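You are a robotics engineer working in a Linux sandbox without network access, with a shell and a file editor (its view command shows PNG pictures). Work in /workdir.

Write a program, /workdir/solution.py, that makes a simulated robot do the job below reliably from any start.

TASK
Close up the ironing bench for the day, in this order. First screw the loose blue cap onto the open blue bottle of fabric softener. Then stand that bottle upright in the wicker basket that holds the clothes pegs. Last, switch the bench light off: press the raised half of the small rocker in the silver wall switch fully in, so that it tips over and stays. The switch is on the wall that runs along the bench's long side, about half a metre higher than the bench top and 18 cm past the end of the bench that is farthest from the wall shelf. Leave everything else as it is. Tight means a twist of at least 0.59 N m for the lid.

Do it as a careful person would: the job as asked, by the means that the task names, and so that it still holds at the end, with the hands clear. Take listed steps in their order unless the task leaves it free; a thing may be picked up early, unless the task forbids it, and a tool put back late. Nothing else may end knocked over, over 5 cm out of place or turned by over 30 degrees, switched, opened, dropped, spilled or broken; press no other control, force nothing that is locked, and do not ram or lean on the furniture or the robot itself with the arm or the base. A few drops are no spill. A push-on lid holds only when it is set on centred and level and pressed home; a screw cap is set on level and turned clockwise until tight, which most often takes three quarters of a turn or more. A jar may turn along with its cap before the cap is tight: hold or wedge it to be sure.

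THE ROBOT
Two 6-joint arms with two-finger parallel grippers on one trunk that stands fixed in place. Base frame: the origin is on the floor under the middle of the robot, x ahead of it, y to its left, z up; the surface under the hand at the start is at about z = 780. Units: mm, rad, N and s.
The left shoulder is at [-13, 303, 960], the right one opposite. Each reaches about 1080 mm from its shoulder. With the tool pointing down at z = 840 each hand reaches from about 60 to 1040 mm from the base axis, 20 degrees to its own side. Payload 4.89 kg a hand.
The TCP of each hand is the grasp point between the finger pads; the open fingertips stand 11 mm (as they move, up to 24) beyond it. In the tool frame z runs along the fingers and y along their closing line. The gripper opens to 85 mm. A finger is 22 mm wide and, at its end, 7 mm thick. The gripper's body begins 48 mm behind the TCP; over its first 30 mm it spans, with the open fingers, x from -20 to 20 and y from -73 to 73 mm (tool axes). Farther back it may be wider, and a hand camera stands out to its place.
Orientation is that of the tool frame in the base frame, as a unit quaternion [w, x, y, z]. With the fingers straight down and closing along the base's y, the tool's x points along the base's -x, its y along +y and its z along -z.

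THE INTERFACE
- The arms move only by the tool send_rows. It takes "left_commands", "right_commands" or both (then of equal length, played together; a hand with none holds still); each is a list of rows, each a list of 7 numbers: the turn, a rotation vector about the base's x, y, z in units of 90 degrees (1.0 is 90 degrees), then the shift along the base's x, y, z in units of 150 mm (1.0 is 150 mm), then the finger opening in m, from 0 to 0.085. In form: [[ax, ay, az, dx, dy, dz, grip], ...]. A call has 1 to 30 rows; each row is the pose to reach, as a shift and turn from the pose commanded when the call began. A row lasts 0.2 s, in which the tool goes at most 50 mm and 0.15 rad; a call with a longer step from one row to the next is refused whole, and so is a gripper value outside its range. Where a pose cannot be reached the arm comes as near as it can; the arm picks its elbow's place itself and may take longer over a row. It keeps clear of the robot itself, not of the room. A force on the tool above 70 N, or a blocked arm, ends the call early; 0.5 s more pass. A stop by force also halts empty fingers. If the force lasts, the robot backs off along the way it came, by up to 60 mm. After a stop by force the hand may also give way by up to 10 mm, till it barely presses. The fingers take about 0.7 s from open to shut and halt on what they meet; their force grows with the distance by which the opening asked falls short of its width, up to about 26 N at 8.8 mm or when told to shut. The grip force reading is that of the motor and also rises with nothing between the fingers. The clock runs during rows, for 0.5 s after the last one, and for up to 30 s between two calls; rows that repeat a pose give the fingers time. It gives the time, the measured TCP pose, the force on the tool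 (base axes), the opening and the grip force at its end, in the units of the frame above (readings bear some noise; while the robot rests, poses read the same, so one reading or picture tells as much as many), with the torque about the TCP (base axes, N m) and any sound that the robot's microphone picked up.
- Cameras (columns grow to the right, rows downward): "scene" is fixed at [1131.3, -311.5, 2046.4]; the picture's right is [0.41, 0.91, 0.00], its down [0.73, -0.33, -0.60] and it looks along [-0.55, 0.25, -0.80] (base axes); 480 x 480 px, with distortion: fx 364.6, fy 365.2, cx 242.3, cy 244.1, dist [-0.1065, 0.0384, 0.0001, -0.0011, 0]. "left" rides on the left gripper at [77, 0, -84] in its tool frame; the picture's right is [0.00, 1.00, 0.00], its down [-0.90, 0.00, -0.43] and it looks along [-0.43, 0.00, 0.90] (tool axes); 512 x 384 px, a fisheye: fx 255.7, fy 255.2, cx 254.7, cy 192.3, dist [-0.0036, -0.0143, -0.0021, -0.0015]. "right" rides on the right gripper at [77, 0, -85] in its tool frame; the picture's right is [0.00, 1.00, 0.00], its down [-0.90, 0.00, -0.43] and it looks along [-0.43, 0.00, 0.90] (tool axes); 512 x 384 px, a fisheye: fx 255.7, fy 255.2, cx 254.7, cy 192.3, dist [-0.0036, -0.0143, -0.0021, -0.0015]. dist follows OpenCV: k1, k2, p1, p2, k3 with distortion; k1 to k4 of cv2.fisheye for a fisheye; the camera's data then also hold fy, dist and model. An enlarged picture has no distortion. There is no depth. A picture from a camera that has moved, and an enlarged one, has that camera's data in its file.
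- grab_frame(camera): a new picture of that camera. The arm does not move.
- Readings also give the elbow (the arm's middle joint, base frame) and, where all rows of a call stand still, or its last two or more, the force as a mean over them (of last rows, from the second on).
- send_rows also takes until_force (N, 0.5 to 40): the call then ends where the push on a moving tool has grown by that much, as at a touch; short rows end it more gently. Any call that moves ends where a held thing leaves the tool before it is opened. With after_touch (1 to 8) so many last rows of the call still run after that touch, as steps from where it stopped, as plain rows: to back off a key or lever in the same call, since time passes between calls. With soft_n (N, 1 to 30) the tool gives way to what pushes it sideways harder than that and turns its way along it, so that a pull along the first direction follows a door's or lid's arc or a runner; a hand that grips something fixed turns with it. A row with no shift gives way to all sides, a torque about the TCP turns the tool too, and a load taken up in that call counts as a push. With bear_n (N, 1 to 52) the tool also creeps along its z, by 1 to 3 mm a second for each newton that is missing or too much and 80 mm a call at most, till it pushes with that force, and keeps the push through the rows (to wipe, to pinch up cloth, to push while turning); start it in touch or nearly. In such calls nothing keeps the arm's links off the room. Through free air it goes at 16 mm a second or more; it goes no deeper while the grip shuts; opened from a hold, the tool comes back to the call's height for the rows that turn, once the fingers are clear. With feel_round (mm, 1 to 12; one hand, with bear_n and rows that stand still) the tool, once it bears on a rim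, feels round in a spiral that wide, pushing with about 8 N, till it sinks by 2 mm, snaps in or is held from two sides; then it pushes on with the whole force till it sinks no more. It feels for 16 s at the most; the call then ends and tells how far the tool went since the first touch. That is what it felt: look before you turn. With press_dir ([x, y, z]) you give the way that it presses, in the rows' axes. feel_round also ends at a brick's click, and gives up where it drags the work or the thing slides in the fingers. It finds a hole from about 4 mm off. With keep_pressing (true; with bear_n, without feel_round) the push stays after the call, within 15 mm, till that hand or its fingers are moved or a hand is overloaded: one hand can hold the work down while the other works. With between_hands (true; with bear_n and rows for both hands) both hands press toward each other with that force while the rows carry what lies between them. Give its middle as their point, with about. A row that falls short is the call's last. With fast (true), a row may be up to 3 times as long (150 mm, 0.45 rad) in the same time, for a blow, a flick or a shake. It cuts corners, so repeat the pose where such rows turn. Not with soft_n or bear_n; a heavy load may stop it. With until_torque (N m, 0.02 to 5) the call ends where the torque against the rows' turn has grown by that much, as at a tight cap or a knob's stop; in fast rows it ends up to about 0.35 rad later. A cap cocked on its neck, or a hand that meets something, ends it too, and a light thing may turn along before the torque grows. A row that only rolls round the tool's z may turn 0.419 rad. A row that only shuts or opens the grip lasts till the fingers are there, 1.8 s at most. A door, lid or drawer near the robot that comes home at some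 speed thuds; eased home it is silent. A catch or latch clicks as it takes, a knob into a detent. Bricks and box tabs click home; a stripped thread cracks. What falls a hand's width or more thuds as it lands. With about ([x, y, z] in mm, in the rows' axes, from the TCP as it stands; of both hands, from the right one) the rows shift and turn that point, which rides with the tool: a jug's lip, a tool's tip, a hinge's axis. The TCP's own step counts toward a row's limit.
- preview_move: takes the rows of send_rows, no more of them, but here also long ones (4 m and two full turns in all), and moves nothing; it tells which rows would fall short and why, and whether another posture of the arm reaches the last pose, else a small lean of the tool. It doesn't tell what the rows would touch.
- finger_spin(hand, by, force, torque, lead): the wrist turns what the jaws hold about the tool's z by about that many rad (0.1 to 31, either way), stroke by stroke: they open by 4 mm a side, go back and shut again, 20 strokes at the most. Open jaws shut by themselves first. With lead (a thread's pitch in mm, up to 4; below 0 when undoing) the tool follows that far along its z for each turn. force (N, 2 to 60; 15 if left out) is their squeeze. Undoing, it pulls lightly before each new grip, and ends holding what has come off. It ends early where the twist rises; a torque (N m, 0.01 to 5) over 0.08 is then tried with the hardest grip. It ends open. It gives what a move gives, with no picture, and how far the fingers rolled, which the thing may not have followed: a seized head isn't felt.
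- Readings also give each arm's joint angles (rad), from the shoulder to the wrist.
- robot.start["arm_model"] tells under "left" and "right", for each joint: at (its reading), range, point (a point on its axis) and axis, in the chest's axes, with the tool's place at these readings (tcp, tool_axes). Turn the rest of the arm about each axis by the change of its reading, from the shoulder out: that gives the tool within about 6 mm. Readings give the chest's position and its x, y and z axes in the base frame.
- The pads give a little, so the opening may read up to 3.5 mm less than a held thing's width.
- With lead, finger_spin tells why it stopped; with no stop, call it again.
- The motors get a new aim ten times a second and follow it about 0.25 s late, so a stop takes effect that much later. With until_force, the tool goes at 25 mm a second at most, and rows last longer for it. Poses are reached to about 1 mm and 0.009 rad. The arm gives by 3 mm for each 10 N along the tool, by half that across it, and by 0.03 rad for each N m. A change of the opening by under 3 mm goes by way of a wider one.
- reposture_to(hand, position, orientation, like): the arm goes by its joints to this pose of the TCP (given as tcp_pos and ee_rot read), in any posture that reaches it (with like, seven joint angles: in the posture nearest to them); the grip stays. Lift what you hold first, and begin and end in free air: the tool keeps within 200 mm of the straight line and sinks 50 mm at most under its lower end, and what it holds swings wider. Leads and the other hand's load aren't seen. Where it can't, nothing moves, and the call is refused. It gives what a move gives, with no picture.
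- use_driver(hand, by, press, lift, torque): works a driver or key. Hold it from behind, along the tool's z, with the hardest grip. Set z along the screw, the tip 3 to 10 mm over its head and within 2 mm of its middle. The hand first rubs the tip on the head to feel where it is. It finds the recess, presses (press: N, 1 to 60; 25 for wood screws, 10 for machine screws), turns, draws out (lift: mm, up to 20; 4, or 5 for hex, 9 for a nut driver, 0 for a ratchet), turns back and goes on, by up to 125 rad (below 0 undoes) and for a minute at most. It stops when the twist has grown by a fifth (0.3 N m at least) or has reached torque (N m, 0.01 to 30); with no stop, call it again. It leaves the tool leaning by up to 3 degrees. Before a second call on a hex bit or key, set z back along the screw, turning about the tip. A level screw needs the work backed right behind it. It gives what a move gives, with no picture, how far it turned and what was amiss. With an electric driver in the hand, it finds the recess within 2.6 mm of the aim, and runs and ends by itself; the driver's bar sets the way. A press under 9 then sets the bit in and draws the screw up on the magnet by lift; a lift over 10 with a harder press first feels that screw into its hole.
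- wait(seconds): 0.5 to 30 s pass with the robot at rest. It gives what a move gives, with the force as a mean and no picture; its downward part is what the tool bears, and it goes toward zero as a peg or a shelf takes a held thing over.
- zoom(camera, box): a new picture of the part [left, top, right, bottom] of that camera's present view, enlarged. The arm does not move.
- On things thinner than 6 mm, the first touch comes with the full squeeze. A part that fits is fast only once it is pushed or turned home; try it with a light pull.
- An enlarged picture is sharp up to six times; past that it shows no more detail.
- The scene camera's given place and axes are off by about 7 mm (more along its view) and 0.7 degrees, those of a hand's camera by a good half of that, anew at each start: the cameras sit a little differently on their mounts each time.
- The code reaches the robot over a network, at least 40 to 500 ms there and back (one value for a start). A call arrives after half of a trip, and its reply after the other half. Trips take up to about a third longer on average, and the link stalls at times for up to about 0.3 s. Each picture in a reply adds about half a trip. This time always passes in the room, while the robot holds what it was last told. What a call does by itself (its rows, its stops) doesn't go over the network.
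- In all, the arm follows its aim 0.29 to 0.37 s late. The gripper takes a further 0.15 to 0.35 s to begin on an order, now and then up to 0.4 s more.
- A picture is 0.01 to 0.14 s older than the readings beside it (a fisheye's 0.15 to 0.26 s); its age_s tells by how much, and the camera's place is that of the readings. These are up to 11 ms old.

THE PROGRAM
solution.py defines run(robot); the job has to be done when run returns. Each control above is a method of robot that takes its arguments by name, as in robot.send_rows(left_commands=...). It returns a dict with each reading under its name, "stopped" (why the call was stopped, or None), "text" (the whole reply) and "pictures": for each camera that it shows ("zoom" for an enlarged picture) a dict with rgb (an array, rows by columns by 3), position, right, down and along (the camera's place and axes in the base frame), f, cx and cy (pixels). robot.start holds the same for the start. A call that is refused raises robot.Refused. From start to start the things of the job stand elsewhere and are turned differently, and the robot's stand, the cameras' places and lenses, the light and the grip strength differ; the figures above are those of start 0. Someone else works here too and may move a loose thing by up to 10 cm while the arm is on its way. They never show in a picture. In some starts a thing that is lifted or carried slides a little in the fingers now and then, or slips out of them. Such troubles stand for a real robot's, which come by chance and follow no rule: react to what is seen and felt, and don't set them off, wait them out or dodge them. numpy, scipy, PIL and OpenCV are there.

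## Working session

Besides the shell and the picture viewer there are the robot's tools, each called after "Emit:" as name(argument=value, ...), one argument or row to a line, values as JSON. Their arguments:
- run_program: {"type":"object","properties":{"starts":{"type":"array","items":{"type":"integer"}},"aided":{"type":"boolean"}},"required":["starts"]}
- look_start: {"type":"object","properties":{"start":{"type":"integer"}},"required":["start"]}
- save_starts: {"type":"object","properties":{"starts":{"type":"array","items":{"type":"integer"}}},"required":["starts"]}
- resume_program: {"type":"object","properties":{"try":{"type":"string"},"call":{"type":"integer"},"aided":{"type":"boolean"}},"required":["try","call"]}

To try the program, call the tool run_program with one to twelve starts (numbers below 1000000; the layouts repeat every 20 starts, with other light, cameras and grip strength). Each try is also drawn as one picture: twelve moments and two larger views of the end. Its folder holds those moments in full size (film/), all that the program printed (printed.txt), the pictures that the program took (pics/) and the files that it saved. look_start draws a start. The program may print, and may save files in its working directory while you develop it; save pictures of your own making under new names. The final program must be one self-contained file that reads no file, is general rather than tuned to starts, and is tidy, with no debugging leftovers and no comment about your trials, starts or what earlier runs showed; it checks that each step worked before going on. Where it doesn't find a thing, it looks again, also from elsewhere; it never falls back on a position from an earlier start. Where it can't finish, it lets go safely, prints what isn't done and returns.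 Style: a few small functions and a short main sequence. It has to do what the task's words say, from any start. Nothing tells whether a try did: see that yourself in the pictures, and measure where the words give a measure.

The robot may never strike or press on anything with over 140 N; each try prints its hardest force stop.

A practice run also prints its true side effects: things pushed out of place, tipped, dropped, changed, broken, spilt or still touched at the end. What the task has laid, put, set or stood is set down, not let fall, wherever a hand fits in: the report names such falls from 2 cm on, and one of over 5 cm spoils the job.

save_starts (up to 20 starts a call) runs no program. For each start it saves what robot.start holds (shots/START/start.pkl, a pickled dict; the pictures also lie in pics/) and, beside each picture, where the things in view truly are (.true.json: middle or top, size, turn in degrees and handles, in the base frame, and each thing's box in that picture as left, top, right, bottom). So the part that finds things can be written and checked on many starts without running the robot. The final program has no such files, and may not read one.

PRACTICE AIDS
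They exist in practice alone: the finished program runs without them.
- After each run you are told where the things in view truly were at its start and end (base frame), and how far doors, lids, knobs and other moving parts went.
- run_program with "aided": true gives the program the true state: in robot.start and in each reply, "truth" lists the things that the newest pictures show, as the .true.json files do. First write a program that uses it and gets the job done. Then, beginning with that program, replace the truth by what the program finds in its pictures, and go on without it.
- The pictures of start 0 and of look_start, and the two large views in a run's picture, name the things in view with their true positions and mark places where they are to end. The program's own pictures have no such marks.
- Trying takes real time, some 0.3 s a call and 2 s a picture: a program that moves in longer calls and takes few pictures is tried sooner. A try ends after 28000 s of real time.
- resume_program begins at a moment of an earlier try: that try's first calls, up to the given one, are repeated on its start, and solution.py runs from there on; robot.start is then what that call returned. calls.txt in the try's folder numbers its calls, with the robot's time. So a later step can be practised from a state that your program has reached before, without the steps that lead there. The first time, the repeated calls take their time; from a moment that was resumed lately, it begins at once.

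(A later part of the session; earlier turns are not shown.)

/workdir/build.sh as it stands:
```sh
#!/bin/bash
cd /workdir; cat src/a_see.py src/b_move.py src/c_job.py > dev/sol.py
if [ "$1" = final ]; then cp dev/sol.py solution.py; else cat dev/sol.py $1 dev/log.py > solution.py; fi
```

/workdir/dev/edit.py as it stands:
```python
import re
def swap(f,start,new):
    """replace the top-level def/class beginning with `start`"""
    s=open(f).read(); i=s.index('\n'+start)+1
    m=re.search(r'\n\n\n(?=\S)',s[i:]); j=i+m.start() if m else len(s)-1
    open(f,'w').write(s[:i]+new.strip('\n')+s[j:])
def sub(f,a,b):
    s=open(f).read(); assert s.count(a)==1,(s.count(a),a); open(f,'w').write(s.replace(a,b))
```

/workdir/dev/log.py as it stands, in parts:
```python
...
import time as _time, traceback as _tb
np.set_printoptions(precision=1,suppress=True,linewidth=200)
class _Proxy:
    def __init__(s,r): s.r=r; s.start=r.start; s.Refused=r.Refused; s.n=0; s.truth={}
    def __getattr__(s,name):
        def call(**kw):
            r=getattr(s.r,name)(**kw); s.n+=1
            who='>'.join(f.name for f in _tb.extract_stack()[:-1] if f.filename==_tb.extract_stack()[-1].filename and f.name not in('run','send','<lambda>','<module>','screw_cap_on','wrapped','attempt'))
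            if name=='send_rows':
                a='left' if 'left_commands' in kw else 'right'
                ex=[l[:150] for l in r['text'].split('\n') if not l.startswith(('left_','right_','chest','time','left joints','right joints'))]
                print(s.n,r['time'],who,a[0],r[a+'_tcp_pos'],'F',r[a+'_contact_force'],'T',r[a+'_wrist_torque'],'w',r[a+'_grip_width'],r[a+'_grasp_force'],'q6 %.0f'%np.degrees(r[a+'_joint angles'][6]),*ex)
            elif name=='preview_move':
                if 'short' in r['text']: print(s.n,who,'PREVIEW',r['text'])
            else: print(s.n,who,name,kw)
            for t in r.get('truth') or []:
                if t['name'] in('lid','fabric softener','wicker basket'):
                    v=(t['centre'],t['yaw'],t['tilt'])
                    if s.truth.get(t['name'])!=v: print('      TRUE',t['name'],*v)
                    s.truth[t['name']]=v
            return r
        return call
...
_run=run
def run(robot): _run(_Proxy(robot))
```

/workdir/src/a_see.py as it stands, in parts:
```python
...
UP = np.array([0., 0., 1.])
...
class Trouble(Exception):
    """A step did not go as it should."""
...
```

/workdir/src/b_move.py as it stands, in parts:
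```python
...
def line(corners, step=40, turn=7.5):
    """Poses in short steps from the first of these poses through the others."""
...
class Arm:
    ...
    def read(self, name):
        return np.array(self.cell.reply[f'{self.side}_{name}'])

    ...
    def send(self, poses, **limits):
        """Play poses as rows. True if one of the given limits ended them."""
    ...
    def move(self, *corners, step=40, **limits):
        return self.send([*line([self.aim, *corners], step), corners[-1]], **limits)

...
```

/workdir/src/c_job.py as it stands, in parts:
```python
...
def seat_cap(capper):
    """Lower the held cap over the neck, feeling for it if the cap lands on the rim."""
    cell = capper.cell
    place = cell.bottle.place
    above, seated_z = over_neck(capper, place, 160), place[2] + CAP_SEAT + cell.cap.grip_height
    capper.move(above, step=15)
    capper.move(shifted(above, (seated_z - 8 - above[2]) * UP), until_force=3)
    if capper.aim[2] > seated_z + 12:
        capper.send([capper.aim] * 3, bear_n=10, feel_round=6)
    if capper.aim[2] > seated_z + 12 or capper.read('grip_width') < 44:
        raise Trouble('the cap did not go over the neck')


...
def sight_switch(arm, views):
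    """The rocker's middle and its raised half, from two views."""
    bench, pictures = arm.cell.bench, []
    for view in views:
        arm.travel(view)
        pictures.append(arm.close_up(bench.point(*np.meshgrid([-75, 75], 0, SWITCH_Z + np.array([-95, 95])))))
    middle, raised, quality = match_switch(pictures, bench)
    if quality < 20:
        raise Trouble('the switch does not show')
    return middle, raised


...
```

```bash
cd /workdir && cut -c1-175 runs/012_start0/printed.txt | sed -n '8,140p' | grep -v zoom
```

```text
       match_shape 0.11 [ 818.2 -462.8  787.     0. ] 0.0s
5 find grab_frame {'camera': 'right'}
       match_shape 0.82 [ 713.8 -560.3  780.     0. ] 0.0s
7 find grab_frame {'camera': 'scene'}
       match_shape 0.83 [ 789.3 -204.3  787.    41. ] 0.0s
10 9.3 ready_bottle>carry>look_from_near>travel>move r [836.3, -554.9, 1123.0] F [-0.1, -0.5, 0.2] T [-0.01, 0.04, 0.0] w 85.4 0.1 q6 27
      TRUE lid [721.0, -552.0, 798.0] 45.0 0
       match_shape 0.71 [ 811.4 -483.9  787.    59. ] 0.1s
13 11.7 ready_bottle>carry>look_from_near>travel>move r [831.2, -558.7, 1123.3] F [-0.8, 0.6, -0.6] T [0.0, -0.03, 0.01] w 85.4 0.0 q6 55
       match_shape 0.75 [ 813.4 -482.4  787.    65. ] 0.1s
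16 14.0 ready_bottle>carry>take>travel>move r [813.3, -481.7, 1098.9] F [0.3, 0.2, -0.7] T [0.02, -0.01, 0.03] w 85.4 0.0 q6 60
17 17.3 ready_bottle>carry>take>move r [812.8, -481.8, 1039.4] F [0.4, 0.1, 0.1] T [0.01, 0.04, 0.01] w 85.4 0.1 q6 60
18 19.8 ready_bottle>carry>take>grip r [813.3, -481.5, 1039.7] F [1.3, 0.7, 0.7] T [-0.01, 0.01, 0.03] w 42.9 26.0 q6 60
      TRUE fabric softener [814.0, -483.0, 919.0] 63.0 0
19 24.8 ready_bottle>carry>move r [552.2, -401.8, 1057.7] F [-1.0, -0.1, -6.4] T [-0.02, -0.05, -0.03] w 42.9 25.8 q6 30
      TRUE fabric softener [553.0, -403.0, 937.0] 94.0 0
20 27.6 ready_bottle>carry>move r [551.8, -402.5, 1032.4] F [-0.1, -0.1, -4.9] T [0.01, 0.01, 0.0] w 42.9 26.1 q6 29 stopped in row 11 (right hand): the force on the tool chan
      TRUE fabric softener [553.0, -403.0, 912.0] 94.0 0
21 29.7 ready_bottle>carry>grip r [552.1, -402.8, 1033.2] F [-0.3, 0.5, 0.2] T [0.0, -0.04, -0.03] w 85.0 0.0 q6 29
      TRUE fabric softener [552.0, -403.0, 911.0] 94.0 0
22 31.6 ready_bottle>carry>move r [551.0, -403.3, 1116.7] F [-0.3, 0.6, 0.3] T [-0.01, 0.02, -0.01] w 85.0 0.0 q6 29
24 34.3 ready_bottle>sight_neck>travel>move r [533.7, -476.6, 1111.3] F [-0.1, 0.2, 0.8] T [0.04, 0.02, -0.04] w 85.0 0.1 q6 81
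       match_shape 0.93 [ 551.2 -399.3  780.    94.5] 0.1s
       match_mouth 0.84074455 [ 551.6 -399.9  780.    94.5] 0.0s
27 40.5 ready_bottle>sight_neck>travel>move r [569.1, -325.1, 1110.3] F [-0.9, -0.2, -0.2] T [-0.02, 0.05, 0.03] w 85.0 0.0 q6 -81
       match_shape 0.93 [ 553.6 -406.4  780.    94. ] 0.1s
       match_mouth 0.8886457 [ 554.  -406.6  780.    94. ] 0.0s
30 44.4 fetch_cap>look_from_near>travel>move r [745.6, -491.1, 893.7] F [0.1, 0.0, -0.6] T [-0.01, 0.0, -0.04] w 85.0 0.0 q6 -84
       match_shape 0.97 [ 721.3 -551.8  780.     0. ] 0.0s
33 45.9 fetch_cap>take>travel>move r [721.7, -553.0, 871.1] F [0.3, -0.1, 0.5] T [0.02, 0.02, 0.0] w 85.0 0.1 q6 -89
34 49.2 fetch_cap>take>move r [722.2, -552.2, 810.5] F [0.3, -0.1, 1.3] T [-0.01, 0.04, -0.02] w 85.0 0.1 q6 -89
35 51.3 fetch_cap>take>grip r [722.2, -552.2, 810.6] F [-0.5, -0.4, 0.8] T [-0.01, -0.02, -0.01] w 49.2 25.8 q6 -89
      TRUE lid [722.0, -552.0, 798.0] 44.0 0
36 52.9 fetch_cap>move r [721.9, -552.0, 869.6] F [-0.4, -0.9, -0.8] T [0.01, 0.0, 0.01] w 49.2 25.7 q6 -89
      TRUE lid [722.0, -552.0, 857.0] 44.0 0
38 56.7 hold_bottle>travel>move r [570.2, -330.5, 1111.7] F [0.0, 0.6, 0.5] T [-0.02, -0.01, 0.03] w 49.2 25.4 q6 -81
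      TRUE lid [570.0, -331.0, 1099.0] 54.0 0
40 61.7 hold_bottle>travel>move l [541.0, -264.9, 1006.1] F [0.2, -0.3, -0.1] T [-0.02, -0.01, -0.03] w 85.0 0.1 q6 -33
      TRUE lid [571.0, -331.0, 1099.0] 54.0 0
42 62.9 hold_bottle>sight_neck>travel>move r [570.5, -331.0, 1111.5] F [-0.6, 0.4, 0.0] T [0.01, 0.02, -0.01] w 49.2 25.6 q6 -81
       match_shape 0.94 [ 552.5 -403.3  780.    93.5] 0.1s
       match_mouth 0.8636246 [ 552.7 -403.5  780.    93.5] 0.0s
44 69.1 hold_bottle>move l [550.1, -375.6, 941.4] F [0.2, -0.8, 0.2] T [0.0, -0.02, -0.03] w 85.0 0.0 q6 -27
45 71.2 hold_bottle>grip l [550.1, -375.6, 941.4] F [-0.5, -0.2, -0.1] T [-0.05, 0.0, 0.11] w 64.3 26.2 q6 -27
47 72.4 hold_bottle>sight_neck>travel>move r [570.9, -330.1, 1111.6] F [0.3, 0.1, 0.0] T [0.02, -0.05, -0.02] w 49.2 25.6 q6 -81
      TRUE lid [571.0, -330.0, 1099.0] 54.0 0
       match_shape 0.91 [ 552.5 -403.   780.    94. ] 0.1s
       match_mouth 0.84447706 [ 552.8 -403.5  780.    94. ] 0.0s
49 75.7 seat_cap>move r [553.1, -403.5, 1094.4] F [-0.2, 0.3, -0.4] T [0.01, 0.04, -0.01] w 49.2 25.3 q6 -160
      TRUE lid [553.0, -404.0, 1082.0] 124.0 0
50 77.5 seat_cap>move r [553.1, -403.4, 1073.3] F [-0.7, 1.6, -0.4] T [0.02, 0.05, 0.02] w 49.2 25.4 q6 -160 stopped in row 1 (right hand): the force on the tool changed by as
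      TRUE fabric softener [552.0, -403.0, 912.0] 94.0 0
      TRUE lid [553.0, -403.0, 1061.0] 124.0 0
51 96.8 seat_cap r [550.7, -404.2, 1044.0] F [4.3, 4.9, 6.6] T [0.23, -0.27, -0.02] w 49.2 25.7 q6 -160 the right tool went since the first touch: [-1.8, -1.2, 0.2]
      TRUE fabric softener [551.0, -404.0, 912.0] 94.0 0
      TRUE lid [551.0, -404.0, 1032.0] 123.0 0
52 103.4 tighten>move r [549.5, -404.8, 1041.7] F [1.1, 1.2, 3.2] T [-0.33, 0.6, 0.03] w 48.8 25.2 q6 62
      TRUE fabric softener [551.0, -404.0, 912.0] 94.0 1
      TRUE lid [549.0, -404.0, 1029.0] -99.0 1
53 105.1 tighten>move r [550.2, -404.1, 1041.2] F [2.2, -0.2, 1.0] T [0.02, -0.03, -0.61] w 48.8 25.4 q6 92 stopped in row 6 (right hand): the torque grew by the amount asked;
      TRUE fabric softener [552.0, -403.0, 912.0] 95.0 1
      TRUE lid [550.0, -404.0, 1029.0] -130.0 1
54 106.2 tighten r [550.6, -404.1, 1041.2] F [0.5, 0.8, 0.3] T [-0.05, 0.03, -0.14] w 48.8 25.2 q6 92
      TRUE fabric softener [552.0, -403.0, 912.0] 94.0 1
      TRUE lid [551.0, -404.0, 1029.0] -130.0 1
55 107.3 tighten r [550.5, -404.0, 1041.2] F [0.2, 0.9, 3.0] T [-0.01, 0.01, 0.18] w 48.8 25.9 q6 93
      TRUE fabric softener [552.0, -403.0, 912.0] 93.0 1
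      TRUE lid [551.0, -403.0, 1029.0] -131.0 1
56 108.3 tighten r [549.8, -404.5, 1041.2] F [-1.2, 3.2, 0.7] T [0.06, 0.08, 0.61] w 48.8 24.8 q6 94
      TRUE fabric softener [551.0, -404.0, 912.0] 93.0 1
      TRUE lid [550.0, -404.0, 1029.0] -132.0 1
57 109.4 tighten r [550.0, -403.7, 1041.2] F [-1.1, -1.0, 3.3] T [-0.06, 0.0, 0.68] w 48.8 25.2 q6 95
      TRUE fabric softener [551.0, -403.0, 912.0] 93.0 1
      TRUE lid [550.0, -403.0, 1029.0] -133.0 1
58 110.5 tighten r [549.7, -403.9, 1041.2] F [-1.5, -1.6, 0.5] T [-0.26, -0.02, 0.71] w 49.2 24.8 q6 96
      TRUE fabric softener [551.0, -403.0, 912.0] 92.0 0
      TRUE lid [550.0, -403.0, 1029.0] -134.0 0
59 111.6 tighten r [549.8, -404.1, 1041.3] F [-1.6, -0.8, 0.0] T [-0.31, -0.04, 0.73] w 49.2 25.4 q6 98
      TRUE lid [550.0, -404.0, 1029.0] -136.0 0
60 112.6 tighten r [549.9, -404.2, 1041.3] F [-0.2, -0.4, -0.6] T [-0.39, -0.15, 0.89] w 49.1 25.6 q6 100
      TRUE lid [550.0, -404.0, 1029.0] -138.0 0
The cap is tight: 0.89 N m.
61 114.7 let_go>grip r [549.7, -404.3, 1041.4] F [0.7, -0.2, 0.6] T [0.01, 0.0, 0.03] w 85.2 0.0 q6 101
      TRUE fabric softener [551.0, -403.0, 912.0] 93.0 0
      TRUE lid [551.0, -403.0, 1029.0] -137.0 0
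62 116.4 let_go>move r [549.5, -404.1, 1111.1] F [0.3, -0.5, -0.3] T [0.0, 0.0, -0.03] w 85.2 0.1 q6 101
63 118.2 let_go>grip l [549.4, -375.7, 941.3] F [-0.7, -0.5, 0.0] T [0.0, 0.02, 0.0] w 85.3 0.0 q6 -28
      TRUE fabric softener [551.0, -403.0, 911.0] 94.0 0
      TRUE lid [551.0, -403.0, 1029.0] -136.0 0
64 120.5 let_go>move l [541.8, -263.8, 1006.2] F [0.3, 0.5, 0.2] T [-0.01, -0.03, 0.01] w 85.3 0.1 q6 -34
66 125.5 stand_in_basket>travel>move l [381.7, 62.0, 1426.7] F [-0.3, 0.1, 1.0] T [0.01, -0.01, -0.03] w 85.3 0.0 q6 31
68 130.0 stand_in_basket>sight_basket>travel>move r [750.6, -215.7, 1190.1] F [-0.5, -0.3, -0.2] T [0.01, -0.01, -0.01] w 85.2 0.1 q6 -12
       match_shape 0.68 [ 791.3 -206.8  787.    39.5] 0.1s
71 132.5 stand_in_basket>carry>look_from_near>travel>move r [627.0, -423.4, 1116.0] F [0.4, 0.6, -0.2] T [0.02, -0.01, -0.04] w 85.2 0.0 q6 -1
       match_shape 0.94 [ 551.  -403.5  780.    93.5] 0.1s
74 134.3 stand_in_basket>carry>take>travel>move r [551.0, -402.2, 1090.8] F [0.6, 0.0, 0.2] T [0.05, 0.0, 0.0] w 85.2 0.0 q6 -1
75 137.5 stand_in_basket>carry>take>move r [551.9, -403.3, 1031.5] F [0.1, -0.1, 0.7] T [0.02, 0.01, 0.0] w 85.2 0.0 q6 -1
76 139.8 stand_in_basket>carry>take>grip r [551.8, -403.1, 1031.7] F [1.2, 0.0, 0.3] T [-0.01, 0.01, 0.01] w 49.4 25.2 q6 -1
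77 146.5 stand_in_basket>carry>move r [791.2, -206.9, 1155.6] F [-0.8, -0.5, -6.1] T [0.0, 0.0, -0.02] w 49.4 24.5 q6 19
      TRUE fabric softener [790.0, -207.0, 1035.0] 93.0 0
      TRUE lid [791.0, -207.0, 1153.0] -137.0 0
78 147.3 stand_in_basket>carry>move r [791.3, -207.1, 1155.4] F [-0.4, 0.6, -6.9] T [0.01, -0.01, 0.02] w 49.4 24.8 q6 19
      TRUE lid [791.0, -207.0, 1152.0] -138.0 0
79 154.0 stand_in_basket>carry>move r [791.3, -207.4, 1067.2] F [0.0, -0.1, -6.6] T [-0.02, 0.04, 0.04] w 49.1 24.5 q6 19
      TRUE fabric softener [790.0, -207.0, 947.0] 91.0 0
      TRUE lid [791.0, -207.0, 1064.0] -139.0 0
80 155.8 stand_in_basket>carry>move r [791.5, -207.3, 1056.5] F [-0.6, 0.1, -5.4] T [0.0, 0.0, -0.01] w 49.1 24.0 q6 19 stopped in row 6 (right hand): the force on the tool ch
      TRUE fabric softener [790.0, -207.0, 937.0] 91.0 0
      TRUE lid [791.0, -207.0, 1054.0] -139.0 0
81 157.9 stand_in_basket>carry>grip r [790.4, -206.9, 1056.3] F [-0.2, 0.5, 0.7] T [0.02, -0.04, 0.01] w 85.3 0.1 q6 19
      TRUE fabric softener [789.0, -207.0, 936.0] 91.0 0
      TRUE lid [789.0, -207.0, 1054.0] -139.0 0
82 159.7 stand_in_basket>carry>move r [791.1, -206.2, 1141.3] F [0.7, -0.2, 0.0] T [0.0, 0.0, 0.02] w 85.3 0.1 q6 20
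       match_shape 0.80 [ 789.8 -208.3  805.    91. ] 0.1s
The bottle stands in the basket.
85 163.8 stand_in_basket>travel>move r [316.6, -221.5, 1424.9] F [0.8, -0.1, -1.1] T [0.02, 0.01, 0.0] w 85.3 0.1 q6 13
86 166.3 switch_light_off>grip l [382.1, 61.6, 1426.6] F [-0.2, 0.2, -0.5] T [0.01, -0.01, -0.02] w 0.1 13.9 q6 31
88 169.4 switch_light_off>sight_switch>travel>move l [554.0, 230.6, 1350.0] F [0.4, -0.3, 1.1] T [0.01, 0.0, 0.0] w 0.1 13.8 q6 18
91 172.5 switch_light_off>sight_switch>travel>move l [462.9, 380.0, 1365.8] F [-0.1, 0.7, -0.8] T [0.01, -0.03, 0.0] w 0.1 14.2 q6 47
```

View /workdir/runs/012_start10/film.png

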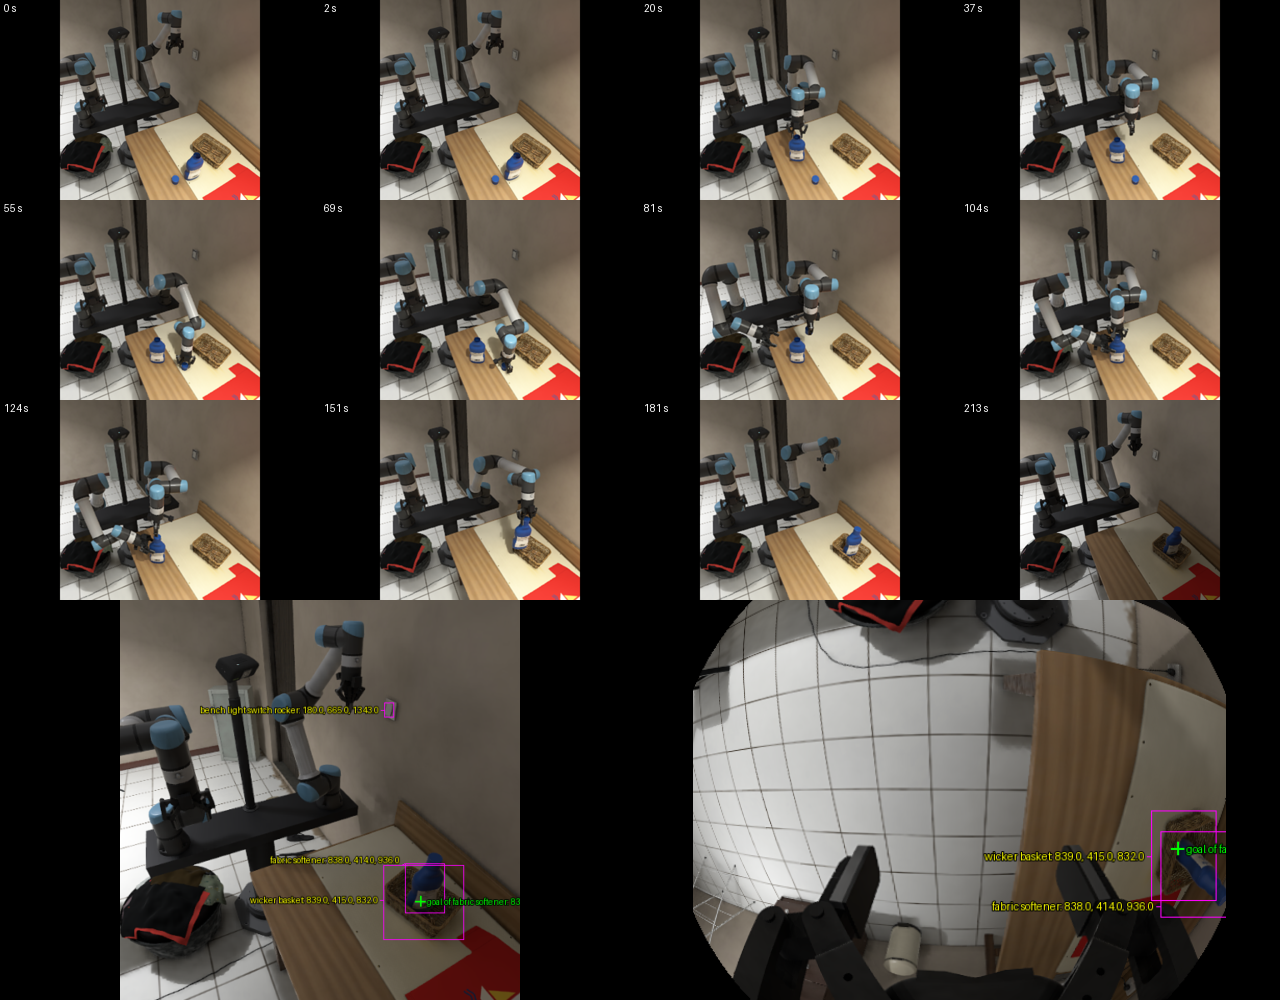

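```bash
cd /workdir && cat > /tmp/e.py <<'E'
import sys; sys.path.insert(0,'dev')
from edit import *
f='src/b_move.py'
sub(f,"[*line([self.aim, *corners], step), corners[-1]]","[*line([self.aim, *corners], step)] + [corners[-1]] * 3")
f='src/c_job.py'
sub(f,'''        raise Trouble('the switch does not show')
''','''        raise Trouble('the switch does not show')
    bench.origin = middle * (1 - UP)
''')
sub(f,'''    if capper.aim[2] > seated_z + 12:
        capper.send([capper.aim] * 3, bear_n=10, feel_round=6)
''','''    for press in dict(bear_n=8), dict(bear_n=10, feel_round=6):
        if capper.aim[2] > seated_z + 12:
            capper.send([capper.aim] * 3, **press)
''')
E
python /tmp/e.py; ./build.sh
cat >> dev/log.py <<'E'
def run(robot):
    import sys
    try: _run(_Proxy(robot))
    except Exception as e:
        _tb.print_exc(file=sys.stdout); print('\n'*2500,'EXC',repr(e))
    else: print('\n'*2500)
E
./build.sh
```

```text
(no output)
```

Emit:
run_program(
  starts=[1,2,3,4,5,6,8,9,11,12],
  aided=true,
)

```text
start 1: the program ran to its end; ended at 199 s after 92 calls; force stops 0; side effects: none; picture: runs/013_start1/film.png
truly, at the start (base frame, mm): fabric softener middle [690.0, -357.0, 918.0], turned -74.0 degrees; wicker basket middle [856.0, -243.0, 832.0], turned 148.0 degrees; bench light switch rocker middle [633.0, 378.0, 1343.0], turned to 7.0 degrees (shut -7.0, open 7.0)
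truly, at the end (base frame, mm): fabric softener middle [847.0, -243.0, 936.0], turned -94.0 degrees; wicker basket middle [856.0, -243.0, 832.0], turned 148.0 degrees; bench light switch rocker middle [633.0, 378.0, 1343.0], turned to -7.0 degrees (shut -7.0, open 7.0)
truly, parts that move: bench light switch rocker turns from -7 (shut) to 7 (open) degrees: 7 at the start, -7 to 7 on the way, -7 at the end

start 2: the program ran to its end; ended at 106 s after 59 calls; force stops 0; side effects: none; picture: runs/013_start2/film.png
truly, at the start (base frame, mm): fabric softener middle [784.0, -469.0, 918.0], turned 111.0 degrees; wicker basket middle [861.0, -228.0, 832.0], turned -35.0 degrees; bench light switch rocker middle [633.0, 378.0, 1343.0], turned to 7.0 degrees (shut -7.0, open 7.0)
truly, at the end (base frame, mm): fabric softener middle [736.0, -377.0, 918.0], turned 114.0 degrees; wicker basket middle [861.0, -228.0, 832.0], turned -35.0 degrees; bench light switch rocker middle [633.0, 378.0, 1343.0], turned to 7.0 degrees (shut -7.0, open 7.0); lid middle [736.0, -377.0, 1036.0], turned -130.0 degrees; clothes peg middle [805.0, -248.0, 800.0], turned -24.0 degrees; clothes peg middle [815.0, -231.0, 800.0], turned -28.0 degrees; clothes peg middle [815.0, -182.0, 800.0], turned -76.0 degrees; clothes peg middle [857.0, -191.0, 800.0], turned -43.0 degrees; clothes peg middle [855.0, -160.0, 800.0], turned -43.0 degrees; clothes peg middle [876.0, -284.0, 800.0], turned -23.0 degrees; clothes peg middle [875.0, -307.0, 800.0], turned -29.0 degrees; clothes peg middle [887.0, -263.0, 800.0], turned -11.0 degrees; clothes peg middle [905.0, -244.0, 800.0], turned -22.0 degrees; clothes peg middle [932.0, -230.0, 800.0], turned -37.0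 degrees
truly, parts that move: bench light switch rocker turns from -7 (shut) to 7 (open) degrees: 7 at the start, 7 to 7 on the way, 7 at the end











































































































































































































































































































































































































































































































































































































































































































































































































































































































































































































































































































































































































































































































































































































































































































































































































































































































































































































































































































































































































































































































































































































































































































































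








































































































































































































 EXC Trouble('the left arm finds no clear way')

start 3: the program ran to its end; ended at 221 s after 117 calls; force stops 0; side effects: none; picture: runs/013_start3/film.png
truly, at the start (base frame, mm): fabric softener middle [798.0, -401.0, 918.0], turned -10.0 degrees; wicker basket middle [1020.0, -178.0, 832.0], turned 145.0 degrees; bench light switch rocker middle [633.0, 378.0, 1343.0], turned to 7.0 degrees (shut -7.0, open 7.0)
truly, at the end (base frame, mm): fabric softener middle [1022.0, -180.0, 936.0], turned 7.0 degrees; wicker basket middle [1020.0, -178.0, 832.0], turned 145.0 degrees; bench light switch rocker middle [633.0, 378.0, 1343.0], turned to -7.0 degrees (shut -7.0, open 7.0)
truly, parts that move: bench light switch rocker turns from -7 (shut) to 7 (open) degrees: 7 at the start, -7 to 7 on the way, -7 at the end








































































































































































































































































































































































































































































































































































































































































































































































































































































































































































































































































































































































































































































































































































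















































































































































































































































































































































































































































































































































































































































































































































































































































































































































































































































































































































































 EXC Trouble('the rocker did not tip over')

start 4: the program ran to its end; ended at 176 s after 80 calls; force stops 0; side effects: none; picture: runs/013_start4/film.png
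truly, at the start (base frame, mm): fabric softener middle [742.0, -357.0, 918.0], turned 54.0 degrees; wicker basket middle [950.0, -197.0, 832.0], turned 92.0 degrees; bench light switch rocker middle [633.0, 378.0, 1343.0], turned to 7.0 degrees (shut -7.0, open 7.0)
truly, at the end (base frame, mm): fabric softener middle [937.0, -225.0, 936.0], turned 134.0 degrees; wicker basket middle [950.0, -197.0, 832.0], turned 92.0 degrees; bench light switch rocker middle [633.0, 378.0, 1343.0], turned to 7.0 degrees (shut -7.0, open 7.0); lid middle [937.0, -225.0, 1053.0], turned -105.0 degrees; clothes peg middle [923.0, -223.0, 800.0], turned 84.0 degrees; clothes peg middle [899.0, -243.0, 800.0], turned 84.0 degrees; clothes peg middle [940.0, -262.0, 800.0], turned 50.0 degrees; clothes peg middle [980.0, -233.0, 800.0], turned 99.0 degrees; clothes peg middle [936.0, -153.0, 800.0], turned 105.0 degrees; clothes peg middle [962.0, -156.0, 800.0], turned 115.0 degrees; clothes peg middle [909.0, -140.0, 800.0], turned 89.0 degrees; clothes peg middle [999.0, -230.0, 800.0], turned 102.0 degrees; clothes peg middle [985.0, -152.0, 800.0], turned 104.0 degrees; clothes peg middle [1004.0, -139.0, 800.0], turned 97.0 degrees
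truly, parts that move: bench light switch rocker turns from -7 (shut) to 7 (open) degrees: 7 at the start, 7 to 7 on the way, 7 at the end




















































































































































































































































































































































































































































































































































































































































































































































































































































































































































































































































































































































































































































































































































































































































































































































































































































































































































































































































































































































































































































































































































































































































































































































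















































































































































































 EXC Trouble('the bottle does not stand upright in the basket')

start 5: the program ran to its end; ended at 223 s after 102 calls; force stops 0; side effects: none; picture: runs/013_start5/film.png
truly, at the start (base frame, mm): fabric softener middle [840.0, -489.0, 918.0], turned -154.0 degrees; wicker basket middle [817.0, -133.0, 832.0], turned 128.0 degrees; bench light switch rocker middle [633.0, 378.0, 1343.0], turned to 7.0 degrees (shut -7.0, open 7.0)
truly, at the end (base frame, mm): fabric softener middle [812.0, -137.0, 936.0], turned 169.0 degrees; wicker basket middle [817.0, -133.0, 832.0], turned 128.0 degrees; bench light switch rocker middle [633.0, 378.0, 1343.0], turned to -7.0 degrees (shut -7.0, open 7.0)
truly, parts that move: bench light switch rocker turns from -7 (shut) to 7 (open) degrees: 7 at the start, -7 to 7 on the way, -7 at the end

start 6: the program ran to its end; ended at 122 s after 63 calls; force stops 0; side effects: fabric softener was dropped, not set down; picture: runs/013_start6/film.png
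truly, at the start (base frame, mm): fabric softener middle [675.0, -289.0, 918.0], turned 96.0 degrees; wicker basket middle [925.0, -195.0, 832.0], turned 75.0 degrees; bench light switch rocker middle [668.0, 342.0, 1343.0], turned to 7.0 degrees (shut -7.0, open 7.0)
truly, at the end (base frame, mm): fabric softener middle [733.0, -273.0, 918.0], turned 99.0 degrees; wicker basket middle [925.0, -195.0, 832.0], turned 75.0 degrees; bench light switch rocker middle [668.0, 342.0, 1343.0], turned to 7.0 degrees (shut -7.0, open 7.0); lid middle [733.0, -273.0, 1036.0], turned -124.0 degrees; clothes peg middle [864.0, -225.0, 800.0], turned 67.0 degrees; clothes peg middle [892.0, -212.0, 800.0], turned 67.0 degrees; clothes peg middle [898.0, -254.0, 800.0], turned 34.0 degrees; clothes peg middle [944.0, -238.0, 800.0], turned 83.0 degrees; clothes peg middle [902.0, -129.0, 800.0], turned 73.0 degrees; clothes peg middle [924.0, -149.0, 800.0], turned 88.0 degrees; clothes peg middle [963.0, -241.0, 800.0], turned 86.0 degrees; clothes peg middle [948.0, -159.0, 800.0], turned 99.0 degrees; clothes peg middle [972.0, -162.0, 800.0], turned 88.0 degrees; clothes peg middle [994.0, -155.0, 800.0], turned 81.0 degrees
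truly, parts that move: bench light switch rocker turns from -7 (shut) to 7 (open) degrees: 7 at the start, 7 to 7 on the way, 7 at the end




















































































































































































































































































































































































































































































































































































































































































































































































































































































































































































































































































































































































































































































































































































































































































































































































































































































































































































































































































































































































































































































































































































































































































































































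






















































































































 EXC Trouble('stopped in row 20 (right hand): the held thing left the tool; the commanded pose is now the measured one')

start 8: the program ran to its end; ended at 190 s after 94 calls; force stops 0; side effects: none; picture: runs/013_start8/film.png
truly, at the start (base frame, mm): fabric softener middle [748.0, -400.0, 918.0], turned 112.0 degrees; wicker basket middle [1040.0, -274.0, 832.0], turned 51.0 degrees; bench light switch rocker middle [668.0, 342.0, 1343.0], turned to 7.0 degrees (shut -7.0, open 7.0)
truly, at the end (base frame, mm): fabric softener middle [1032.0, -281.0, 936.0], turned 98.0 degrees; wicker basket middle [1040.0, -274.0, 832.0], turned 51.0 degrees; bench light switch rocker middle [668.0, 342.0, 1343.0], turned to -7.0 degrees (shut -7.0, open 7.0)
truly, parts that move: bench light switch rocker turns from -7 (shut) to 7 (open) degrees: 7 at the start, -7 to 7 on the way, -7 at the end

start 9: the program ran to its end; ended at 253 s after 118 calls; force stops 0; side effects: none; picture: runs/013_start9/film.png
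truly, at the start (base frame, mm): fabric softener middle [713.0, -341.0, 918.0], turned 6.0 degrees; wicker basket middle [919.0, -102.0, 832.0], turned 145.0 degrees; bench light switch rocker middle [668.0, 342.0, 1343.0], turned to 7.0 degrees (shut -7.0, open 7.0)
truly, at the end (base frame, mm): fabric softener middle [899.0, -123.0, 936.0], turned 7.0 degrees; wicker basket middle [919.0, -102.0, 832.0], turned 145.0 degrees; bench light switch rocker middle [668.0, 342.0, 1343.0], turned to -7.0 degrees (shut -7.0, open 7.0)
truly, parts that move: bench light switch rocker turns from -7 (shut) to 7 (open) degrees: 7 at the start, -7 to 7 on the way, -7 at the end

















































































































































































































































































































































































































































































































































































































































































































































































































































































































































































































































































































































































































































































































































































































































































































































































































































































































































































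






































































































































































































































































































































































































































































































































































































































































































































































 EXC Trouble('the rocker did not tip over')

start 11: the program ran to its end; ended at 219 s after 102 calls; force stops 0; side effects: none; picture: runs/013_start11/film.png
truly, at the start (base frame, mm): fabric softener middle [812.0, -415.0, 918.0], turned -42.0 degrees; wicker basket middle [1025.0, -233.0, 832.0], turned 96.0 degrees; bench light switch rocker middle [668.0, 343.0, 1343.0], turned to 7.0 degrees (shut -7.0, open 7.0)
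truly, at the end (base frame, mm): fabric softener middle [1018.0, -237.0, 936.0], turned -43.0 degrees; wicker basket middle [1025.0, -233.0, 832.0], turned 96.0 degrees; bench light switch rocker middle [668.0, 343.0, 1343.0], turned to -7.0 degrees (shut -7.0, open 7.0)
truly, parts that move: bench light switch rocker turns from -7 (shut) to 7 (open) degrees: 7 at the start, -7 to 7 on the way, -7 at the end

start 12: the program ran to its end; ended at 247 s after 128 calls; force stops 0; side effects: none; picture: runs/013_start12/film.png
truly, at the start (base frame, mm): fabric softener middle [926.0, 197.0, 918.0], turned -46.0 degrees; wicker basket middle [804.0, 459.0, 832.0], turned 180.0 degrees; bench light switch rocker middle [180.0, 665.0, 1343.0], turned to 7.0 degrees (shut -7.0, open 7.0)
truly, at the end (base frame, mm): fabric softener middle [805.0, 455.0, 936.0], turned 53.0 degrees; wicker basket middle [804.0, 459.0, 832.0], turned 180.0 degrees; bench light switch rocker middle [180.0, 665.0, 1343.0], turned to -7.0 degrees (shut -7.0, open 7.0)
truly, parts that move: bench light switch rocker turns from -7 (shut) to 7 (open) degrees: 7 at the start, -7 to 7 on the way, -7 at the end
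```

```bash
cd /workdir && python - <<'E'
s=open('dev/log.py').read()
s=s[:s.index('def run(robot): _run')]
s=s.replace("print(","_print(").replace("set__print","set_print").replace("class _Proxy","""import builtins as _b
_LOG=open('log.txt','w',buffering=1)
def _print(*a): _b.print(*a,file=_LOG)
def print(*a): _print('>>>',*a); _b.print(*a)
class _Proxy""")
s+='''def run(robot):
    try: _run(_Proxy(robot))
    except Exception as e:
        _tb.print_exc(file=_LOG); print('EXC',repr(e))
'''
open('dev/log.py','w').write(s)
E
grep -h -B12 -A3 "left the tool" runs/013_start6/printed.txt | cut -c1-220 | head -20; echo; for s in 3 9; do grep -h "match_switch\|click\|switch_light_off>move" runs/013_start$s/printed.txt | cut -c1-150; done; echo; grep match_switch runs/013_start{1,5,8,11,12}/printed.txt; for s in 4 9; do grep -A28 "sight_basket>close" runs/013_start$s/printed.txt | cut -c1-160; done
```

```text
52 100.6 stand_in_basket>travel>move l [382.3, 71.0, 1425.4] F [0.6, 0.8, -0.2] T [0.01, 0.02, 0.01] w 84.7 0.0 q6 31
54 105.6 stand_in_basket>sight_basket>travel>move r [775.2, -228.6, 1189.6] F [-1.0, -0.4, 0.6] T [-0.01, 0.01, -0.03] w 85.0 0.0 q6 -12
55 stand_in_basket>sight_basket>close_up>zoom zoom {'camera': 'right', 'box': [154, 95, 360, 285]}
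       match_shape 0.65 [ 924.1 -198.9  787.    75.5] 0.1s
57 109.0 stand_in_basket>carry>look_from_near>travel>move r [633.1, -291.2, 1111.6] F [0.0, -0.2, 0.1] T [0.02, 0.02, -0.02] w 85.0 0.2 q6 -1
58 stand_in_basket>carry>look_from_near>close_up>zoom zoom {'camera': 'right', 'box': [115, 0, 391, 257]}
       match_shape 0.69 [ 676.7 -292.3  787.   106. ] 0.1s
60 111.2 stand_in_basket>carry>take>travel>move r [647.3, -291.1, 1089.4] F [0.6, 0.1, -0.1] T [0.04, 0.0, 0.03] w 85.0 0.2 q6 -1
61 115.0 stand_in_basket>carry>take>move r [676.7, -292.0, 1037.2] F [0.0, -0.7, -0.3] T [0.0, 0.0, 0.02] w 85.0 0.1 q6 -2
62 117.2 stand_in_basket>carry>take>grip r [676.6, -291.7, 1037.6] F [0.0, 2.1, 0.6] T [0.19, -0.05, -0.01] w 49.1 35.1 q6 -2
      TRUE fabric softener [675.0, -291.0, 919.0] 95.0 0
      TRUE lid [675.0, -292.0, 1036.0] -127.0 0
63 121.9 stand_in_basket>carry>move r [790.4, -248.2, 1157.3] F [-0.2, 0.0, 0.7] T [-0.01, 0.02, -0.01] w 0.1 20.5 q6 -5 stopped in row 20 (right hand): the held thing left the tool; the commanded pose is now the measure
      TRUE fabric softener [733.0, -273.0, 918.0] 99.0 0
      TRUE lid [733.0, -273.0, 1036.0] -124.0 0
Traceback (most recent call last):
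--
    ~~~~^^^^^^
  File "solution.py", line 798, in stand_in_basket
    carry(arm, bottle, middle)

       match_switch [ 629.   377.1 1345.2] 1 242.16 1.1s
90 179.3 switch_light_off>move l [613.4, 360.6, 1359.8] F [-1.6, -1.2, -0.2] T [0.03, 0.0, -0.02] w 0.0 29.4 q6 18 heard: click stopped in row 20 (lef
91 181.2 switch_light_off>move l [586.4, 335.5, 1360.8] F [-0.1, -1.2, 0.0] T [-0.01, 0.01, 0.01] w 0.0 29.7 q6 21
       match_switch [ 629.4  377.5 1344.9] 1 218.42 1.1s
100 196.0 switch_light_off>move l [612.9, 361.5, 1361.3] F [-1.8, -2.2, -0.2] T [0.0, -0.04, 0.01] w 0.0 29.2 q6 18 stopped in row 20 (left hand): the
101 198.0 switch_light_off>move l [585.0, 335.2, 1360.1] F [-0.4, 0.4, -0.4] T [0.03, 0.01, 0.03] w 0.0 30.0 q6 21
       match_switch [ 629.4  377.9 1344.9] 1 214.98 1.2s
110 213.0 switch_light_off>move l [611.9, 362.0, 1359.9] F [-3.9, -2.4, -0.1] T [0.0, 0.0, 0.03] w 0.0 30.1 q6 18 stopped in row 20 (left hand): the f
111 214.9 switch_light_off>move l [585.8, 336.3, 1359.8] F [0.2, -1.1, -0.8] T [0.03, 0.01, 0.02] w 0.0 30.0 q6 21
       match_switch [ 629.5  377.7 1345.1] 1 220.12 1.2s
       match_switch [ 663.4  342.  1344.1] 1 222.48 1.1s
91 203.5 switch_light_off>move l [643.9, 330.8, 1363.0] F [0.0, -2.0, 0.3] T [0.03, -0.01, -0.03] w 0.0 35.0 q6 15 heard: click stopped in row 20 (lef
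92 205.7 switch_light_off>move l [620.0, 301.6, 1359.2] F [-0.4, 0.2, 0.0] T [-0.01, -0.03, -0.02] w 0.0 35.4 q6 18
       match_switch [ 664.3  343.4 1344. ] 1 210.13 1.1s
101 222.9 switch_light_off>move l [647.1, 327.5, 1360.0] F [-0.9, -3.3, 0.6] T [0.02, -0.02, -0.06] w 0.0 35.4 q6 15 stopped in row 20 (left hand): th
102 225.0 switch_light_off>move l [620.3, 304.1, 1359.4] F [-0.2, -0.5, 0.3] T [0.02, 0.02, -0.02] w 0.0 35.2 q6 18
       match_switch [ 664.   342.7 1344. ] 1 208.82 1.0s
111 242.4 switch_light_off>move l [645.4, 328.8, 1359.2] F [-3.1, -1.9, 0.8] T [0.03, -0.04, -0.01] w 0.0 35.5 q6 16 stopped in row 21 (left hand): th
112 244.7 switch_light_off>move l [619.8, 301.5, 1359.5] F [0.1, 0.2, -0.5] T [0.0, -0.01, 0.03] w 0.0 36.0 q6 18
       match_switch [ 664.3  342.6 1344.2] 1 212.89 1.1s

runs/013_start1/printed.txt:       match_switch [ 635.8  378.8 1342.6] 1 276.08 1.1s
runs/013_start1/printed.txt:       match_switch [ 635.6  378.7 1342.9] -1 270.66 1.2s
runs/013_start5/printed.txt:       match_switch [ 633.2  379.2 1343.1] 1 250.86 1.1s
runs/013_start5/printed.txt:       match_switch [ 633.3  379.  1343.2] -1 250.57 1.2s
runs/013_start8/printed.txt:       match_switch [ 670.2  343.8 1341.8] 1 321.25 1.1s
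runs/013_start8/printed.txt:       match_switch [ 670.   343.7 1341.6] -1 318.31 1.1s
runs/013_start11/printed.txt:       match_switch [ 667.   343.8 1339.5] 1 286.67 1.1s
runs/013_start11/printed.txt:       match_switch [ 667.   344.2 1340.2] -1 291.07 1.2s
runs/013_start12/printed.txt:       match_switch [ 184.1  666.4 1348.4] 1 199.39 1.2s
runs/013_start12/printed.txt:       match_switch [ 183.8  665.7 1348.9] -1 191.55 1.1s
67 stand_in_basket>sight_basket>close_up>zoom zoom {'camera': 'right', 'box': [150, 107, 352, 291]}
       match_shape 0.58 [ 952.6 -196.5  787.    92. ] 0.1s
69 146.5 stand_in_basket>carry>look_from_near>travel>move r [686.5, -356.3, 1111.6] F [0.0, -0.6, 0.2] T [0.02, -0.02, -0.01] w 85.3 0.0 q6 -1
70 stand_in_basket>carry>look_from_near>close_up>zoom zoom {'camera': 'right', 'box': [109, 0, 400, 252]}
       match_shape 0.69 [ 730.6 -360.6  787.   117. ] 0.1s
72 149.1 stand_in_basket>carry>take>travel>move r [701.4, -356.9, 1089.7] F [0.5, -0.8, -0.7] T [0.01, -0.01, -0.01] w 85.3 0.0 q6 -1
73 153.0 stand_in_basket>carry>take>move r [729.8, -359.7, 1038.6] F [-0.5, 0.1, 0.2] T [-0.01, 0.01, 0.0] w 85.3 0.0 q6 -1
74 155.6 stand_in_basket>carry>take>grip r [729.7, -359.8, 1038.8] F [-0.1, -0.5, 2.8] T [0.02, -0.02, 0.02] w 49.1 43.1 q6 -1
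75 162.5 stand_in_basket>carry>move r [952.5, -196.2, 1154.5] F [0.1, -0.5, -7.6] T [0.14, -0.12, -0.01] w 49.5 43.4 q6 -19
      TRUE fabric softener [941.0, -209.0, 1014.0] 133.0 6
      TRUE lid [948.0, -199.0, 1131.0] -106.0 6
76 163.8 stand_in_basket>carry>move r [952.5, -196.3, 1154.7] F [0.3, -0.6, -6.9] T [0.17, -0.11, -0.03] w 49.5 43.3 q6 -19
      TRUE fabric softener [941.0, -211.0, 1015.0] 133.0 7
      TRUE lid [948.0, -199.0, 1131.0] -106.0 7
77 170.5 stand_in_basket>carry>move r [953.4, -196.0, 1078.8] F [0.3, -0.9, -4.4] T [0.12, -0.1, 0.01] w 50.1 43.6 q6 -19 stopped in row 29 (right hand): the fo
      TRUE fabric softener [943.0, -211.0, 939.0] 133.0 7
      TRUE lid [949.0, -199.0, 1055.0] -106.0 7
78 172.8 stand_in_basket>carry>grip r [952.1, -196.3, 1078.7] F [0.0, 0.5, -0.8] T [0.02, 0.0, 0.0] w 85.0 0.0 q6 -19
      TRUE fabric softener [937.0, -225.0, 936.0] 134.0 0
      TRUE lid [937.0, -225.0, 1053.0] -105.0 0
79 175.2 stand_in_basket>carry>move r [913.1, -213.7, 1129.3] F [0.2, -0.2, 0.3] T [0.01, 0.0, -0.01] w 85.0 0.0 q6 -19
80 stand_in_basket>close_up>zoom zoom {'camera': 'right', 'box': [114, 0, 400, 255]}
       match_shape 0.75 [ 944.6 -223.   805.   127. ] 0.1s
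Traceback (most recent call last):
  File "solution.py", line 925, in run
    try: _run(_Proxy(robot))
         ~~~~^^^^^^^^^^^^^^^
  File "solution.py", line 888, in run
    step(cell)
66 stand_in_basket>sight_basket>close_up>zoom zoom {'camera': 'right', 'box': [147, 106, 349, 292]}
       match_shape 0.64 [ 913.  -100.7  787.   -36. ] 0.1s
68 147.2 stand_in_basket>carry>look_from_near>travel>move r [666.4, -348.9, 1111.6] F [-0.2, 0.3, -1.0] T [-0.01, -0.01, -0.01] w 84.7 0.1 q6 -1
69 stand_in_basket>carry>look_from_near>close_up>zoom zoom {'camera': 'right', 'box': [111, 0, 400, 254]}
       match_shape 0.73 [ 717.3 -351.4  787.   -16. ] 0.1s
71 150.0 stand_in_basket>carry>take>travel>move r [687.0, -347.1, 1090.0] F [0.1, -0.9, -0.4] T [-0.02, 0.01, 0.01] w 84.7 0.0 q6 -1
72 154.0 stand_in_basket>carry>take>move r [714.8, -350.9, 1036.7] F [-0.1, 1.2, -0.7] T [0.05, -0.03, 0.02] w 84.7 0.2 q6 -1
73 156.5 stand_in_basket>carry>take>grip r [714.8, -351.2, 1037.0] F [-0.2, -0.1, -0.3] T [-0.01, 0.0, -0.04] w 49.6 42.7 q6 -1
      TRUE fabric softener [711.0, -351.0, 919.0] -22.0 0
      TRUE lid [711.0, -351.0, 1036.0] -169.0 0
74 163.5 stand_in_basket>carry>move r [905.2, -112.2, 1155.8] F [0.0, -1.1, -7.2] T [0.15, -0.16, -0.02] w 47.9 41.7 q6 -13
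      TRUE fabric softener [887.0, -130.0, 1016.0] 7.0 6
      TRUE lid [893.0, -119.0, 1133.0] -141.0 6
75 165.2 stand_in_basket>carry>move r [914.4, -101.8, 1156.9] F [-0.1, -0.9, -6.3] T [0.16, -0.11, -0.03] w 47.9 42.1 q6 -14
      TRUE fabric softener [897.0, -119.0, 1017.0] 8.0 6
      TRUE lid [902.0, -108.0, 1133.0] -140.0 6
76 172.0 stand_in_basket>carry>move r [913.9, -100.7, 1077.9] F [0.5, 0.1, -4.9] T [0.13, -0.12, 0.0] w 47.9 43.1 q6 -14 stopped in row 29 (right hand): the for
      TRUE fabric softener [901.0, -115.0, 938.0] 8.0 4
      TRUE lid [902.0, -107.0, 1054.0] -140.0 4
77 174.4 stand_in_basket>carry>grip r [912.3, -100.3, 1077.7] F [-0.4, 0.5, 0.1] T [-0.01, 0.0, 0.01] w 85.3 0.2 q6 -14
      TRUE fabric softener [899.0, -123.0, 936.0] 7.0 0
      TRUE lid [899.0, -123.0, 1053.0] -140.0 0
78 176.7 stand_in_basket>carry>move r [873.6, -118.5, 1129.6] F [-0.9, -0.8, -0.7] T [-0.01, 0.0, -0.01] w 85.3 0.0 q6 -13
79 stand_in_basket>close_up>zoom zoom {'camera': 'right', 'box': [115, 0, 398, 257]}
       match_shape 0.81 [ 905.5 -120.9  805.   190. ] 0.1s
The bottle stands in the basket.
81 182.4 stand_in_basket>travel>move r [314.1, -224.1, 1426.0] F [-0.7, 0.5, -0.9] T [-0.01, 0.0, 0.0] w 85.3 0.0 q6 13
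82 185.2 switch_light_off>grip l [381.6, 54.2, 1429.6] F [-0.2, 0.1, 0.8] T [-0.01, 0.0, 0.0] w 0.0 35.5 q6 33
84 189.1 switch_light_off>sight_switch>travel>move l [592.9, 201.6, 1352.8] F [-0.6, -0.3, -0.8] T [-0.01, -0.01, -0.02] w 0.0 35.0 q6 19
```

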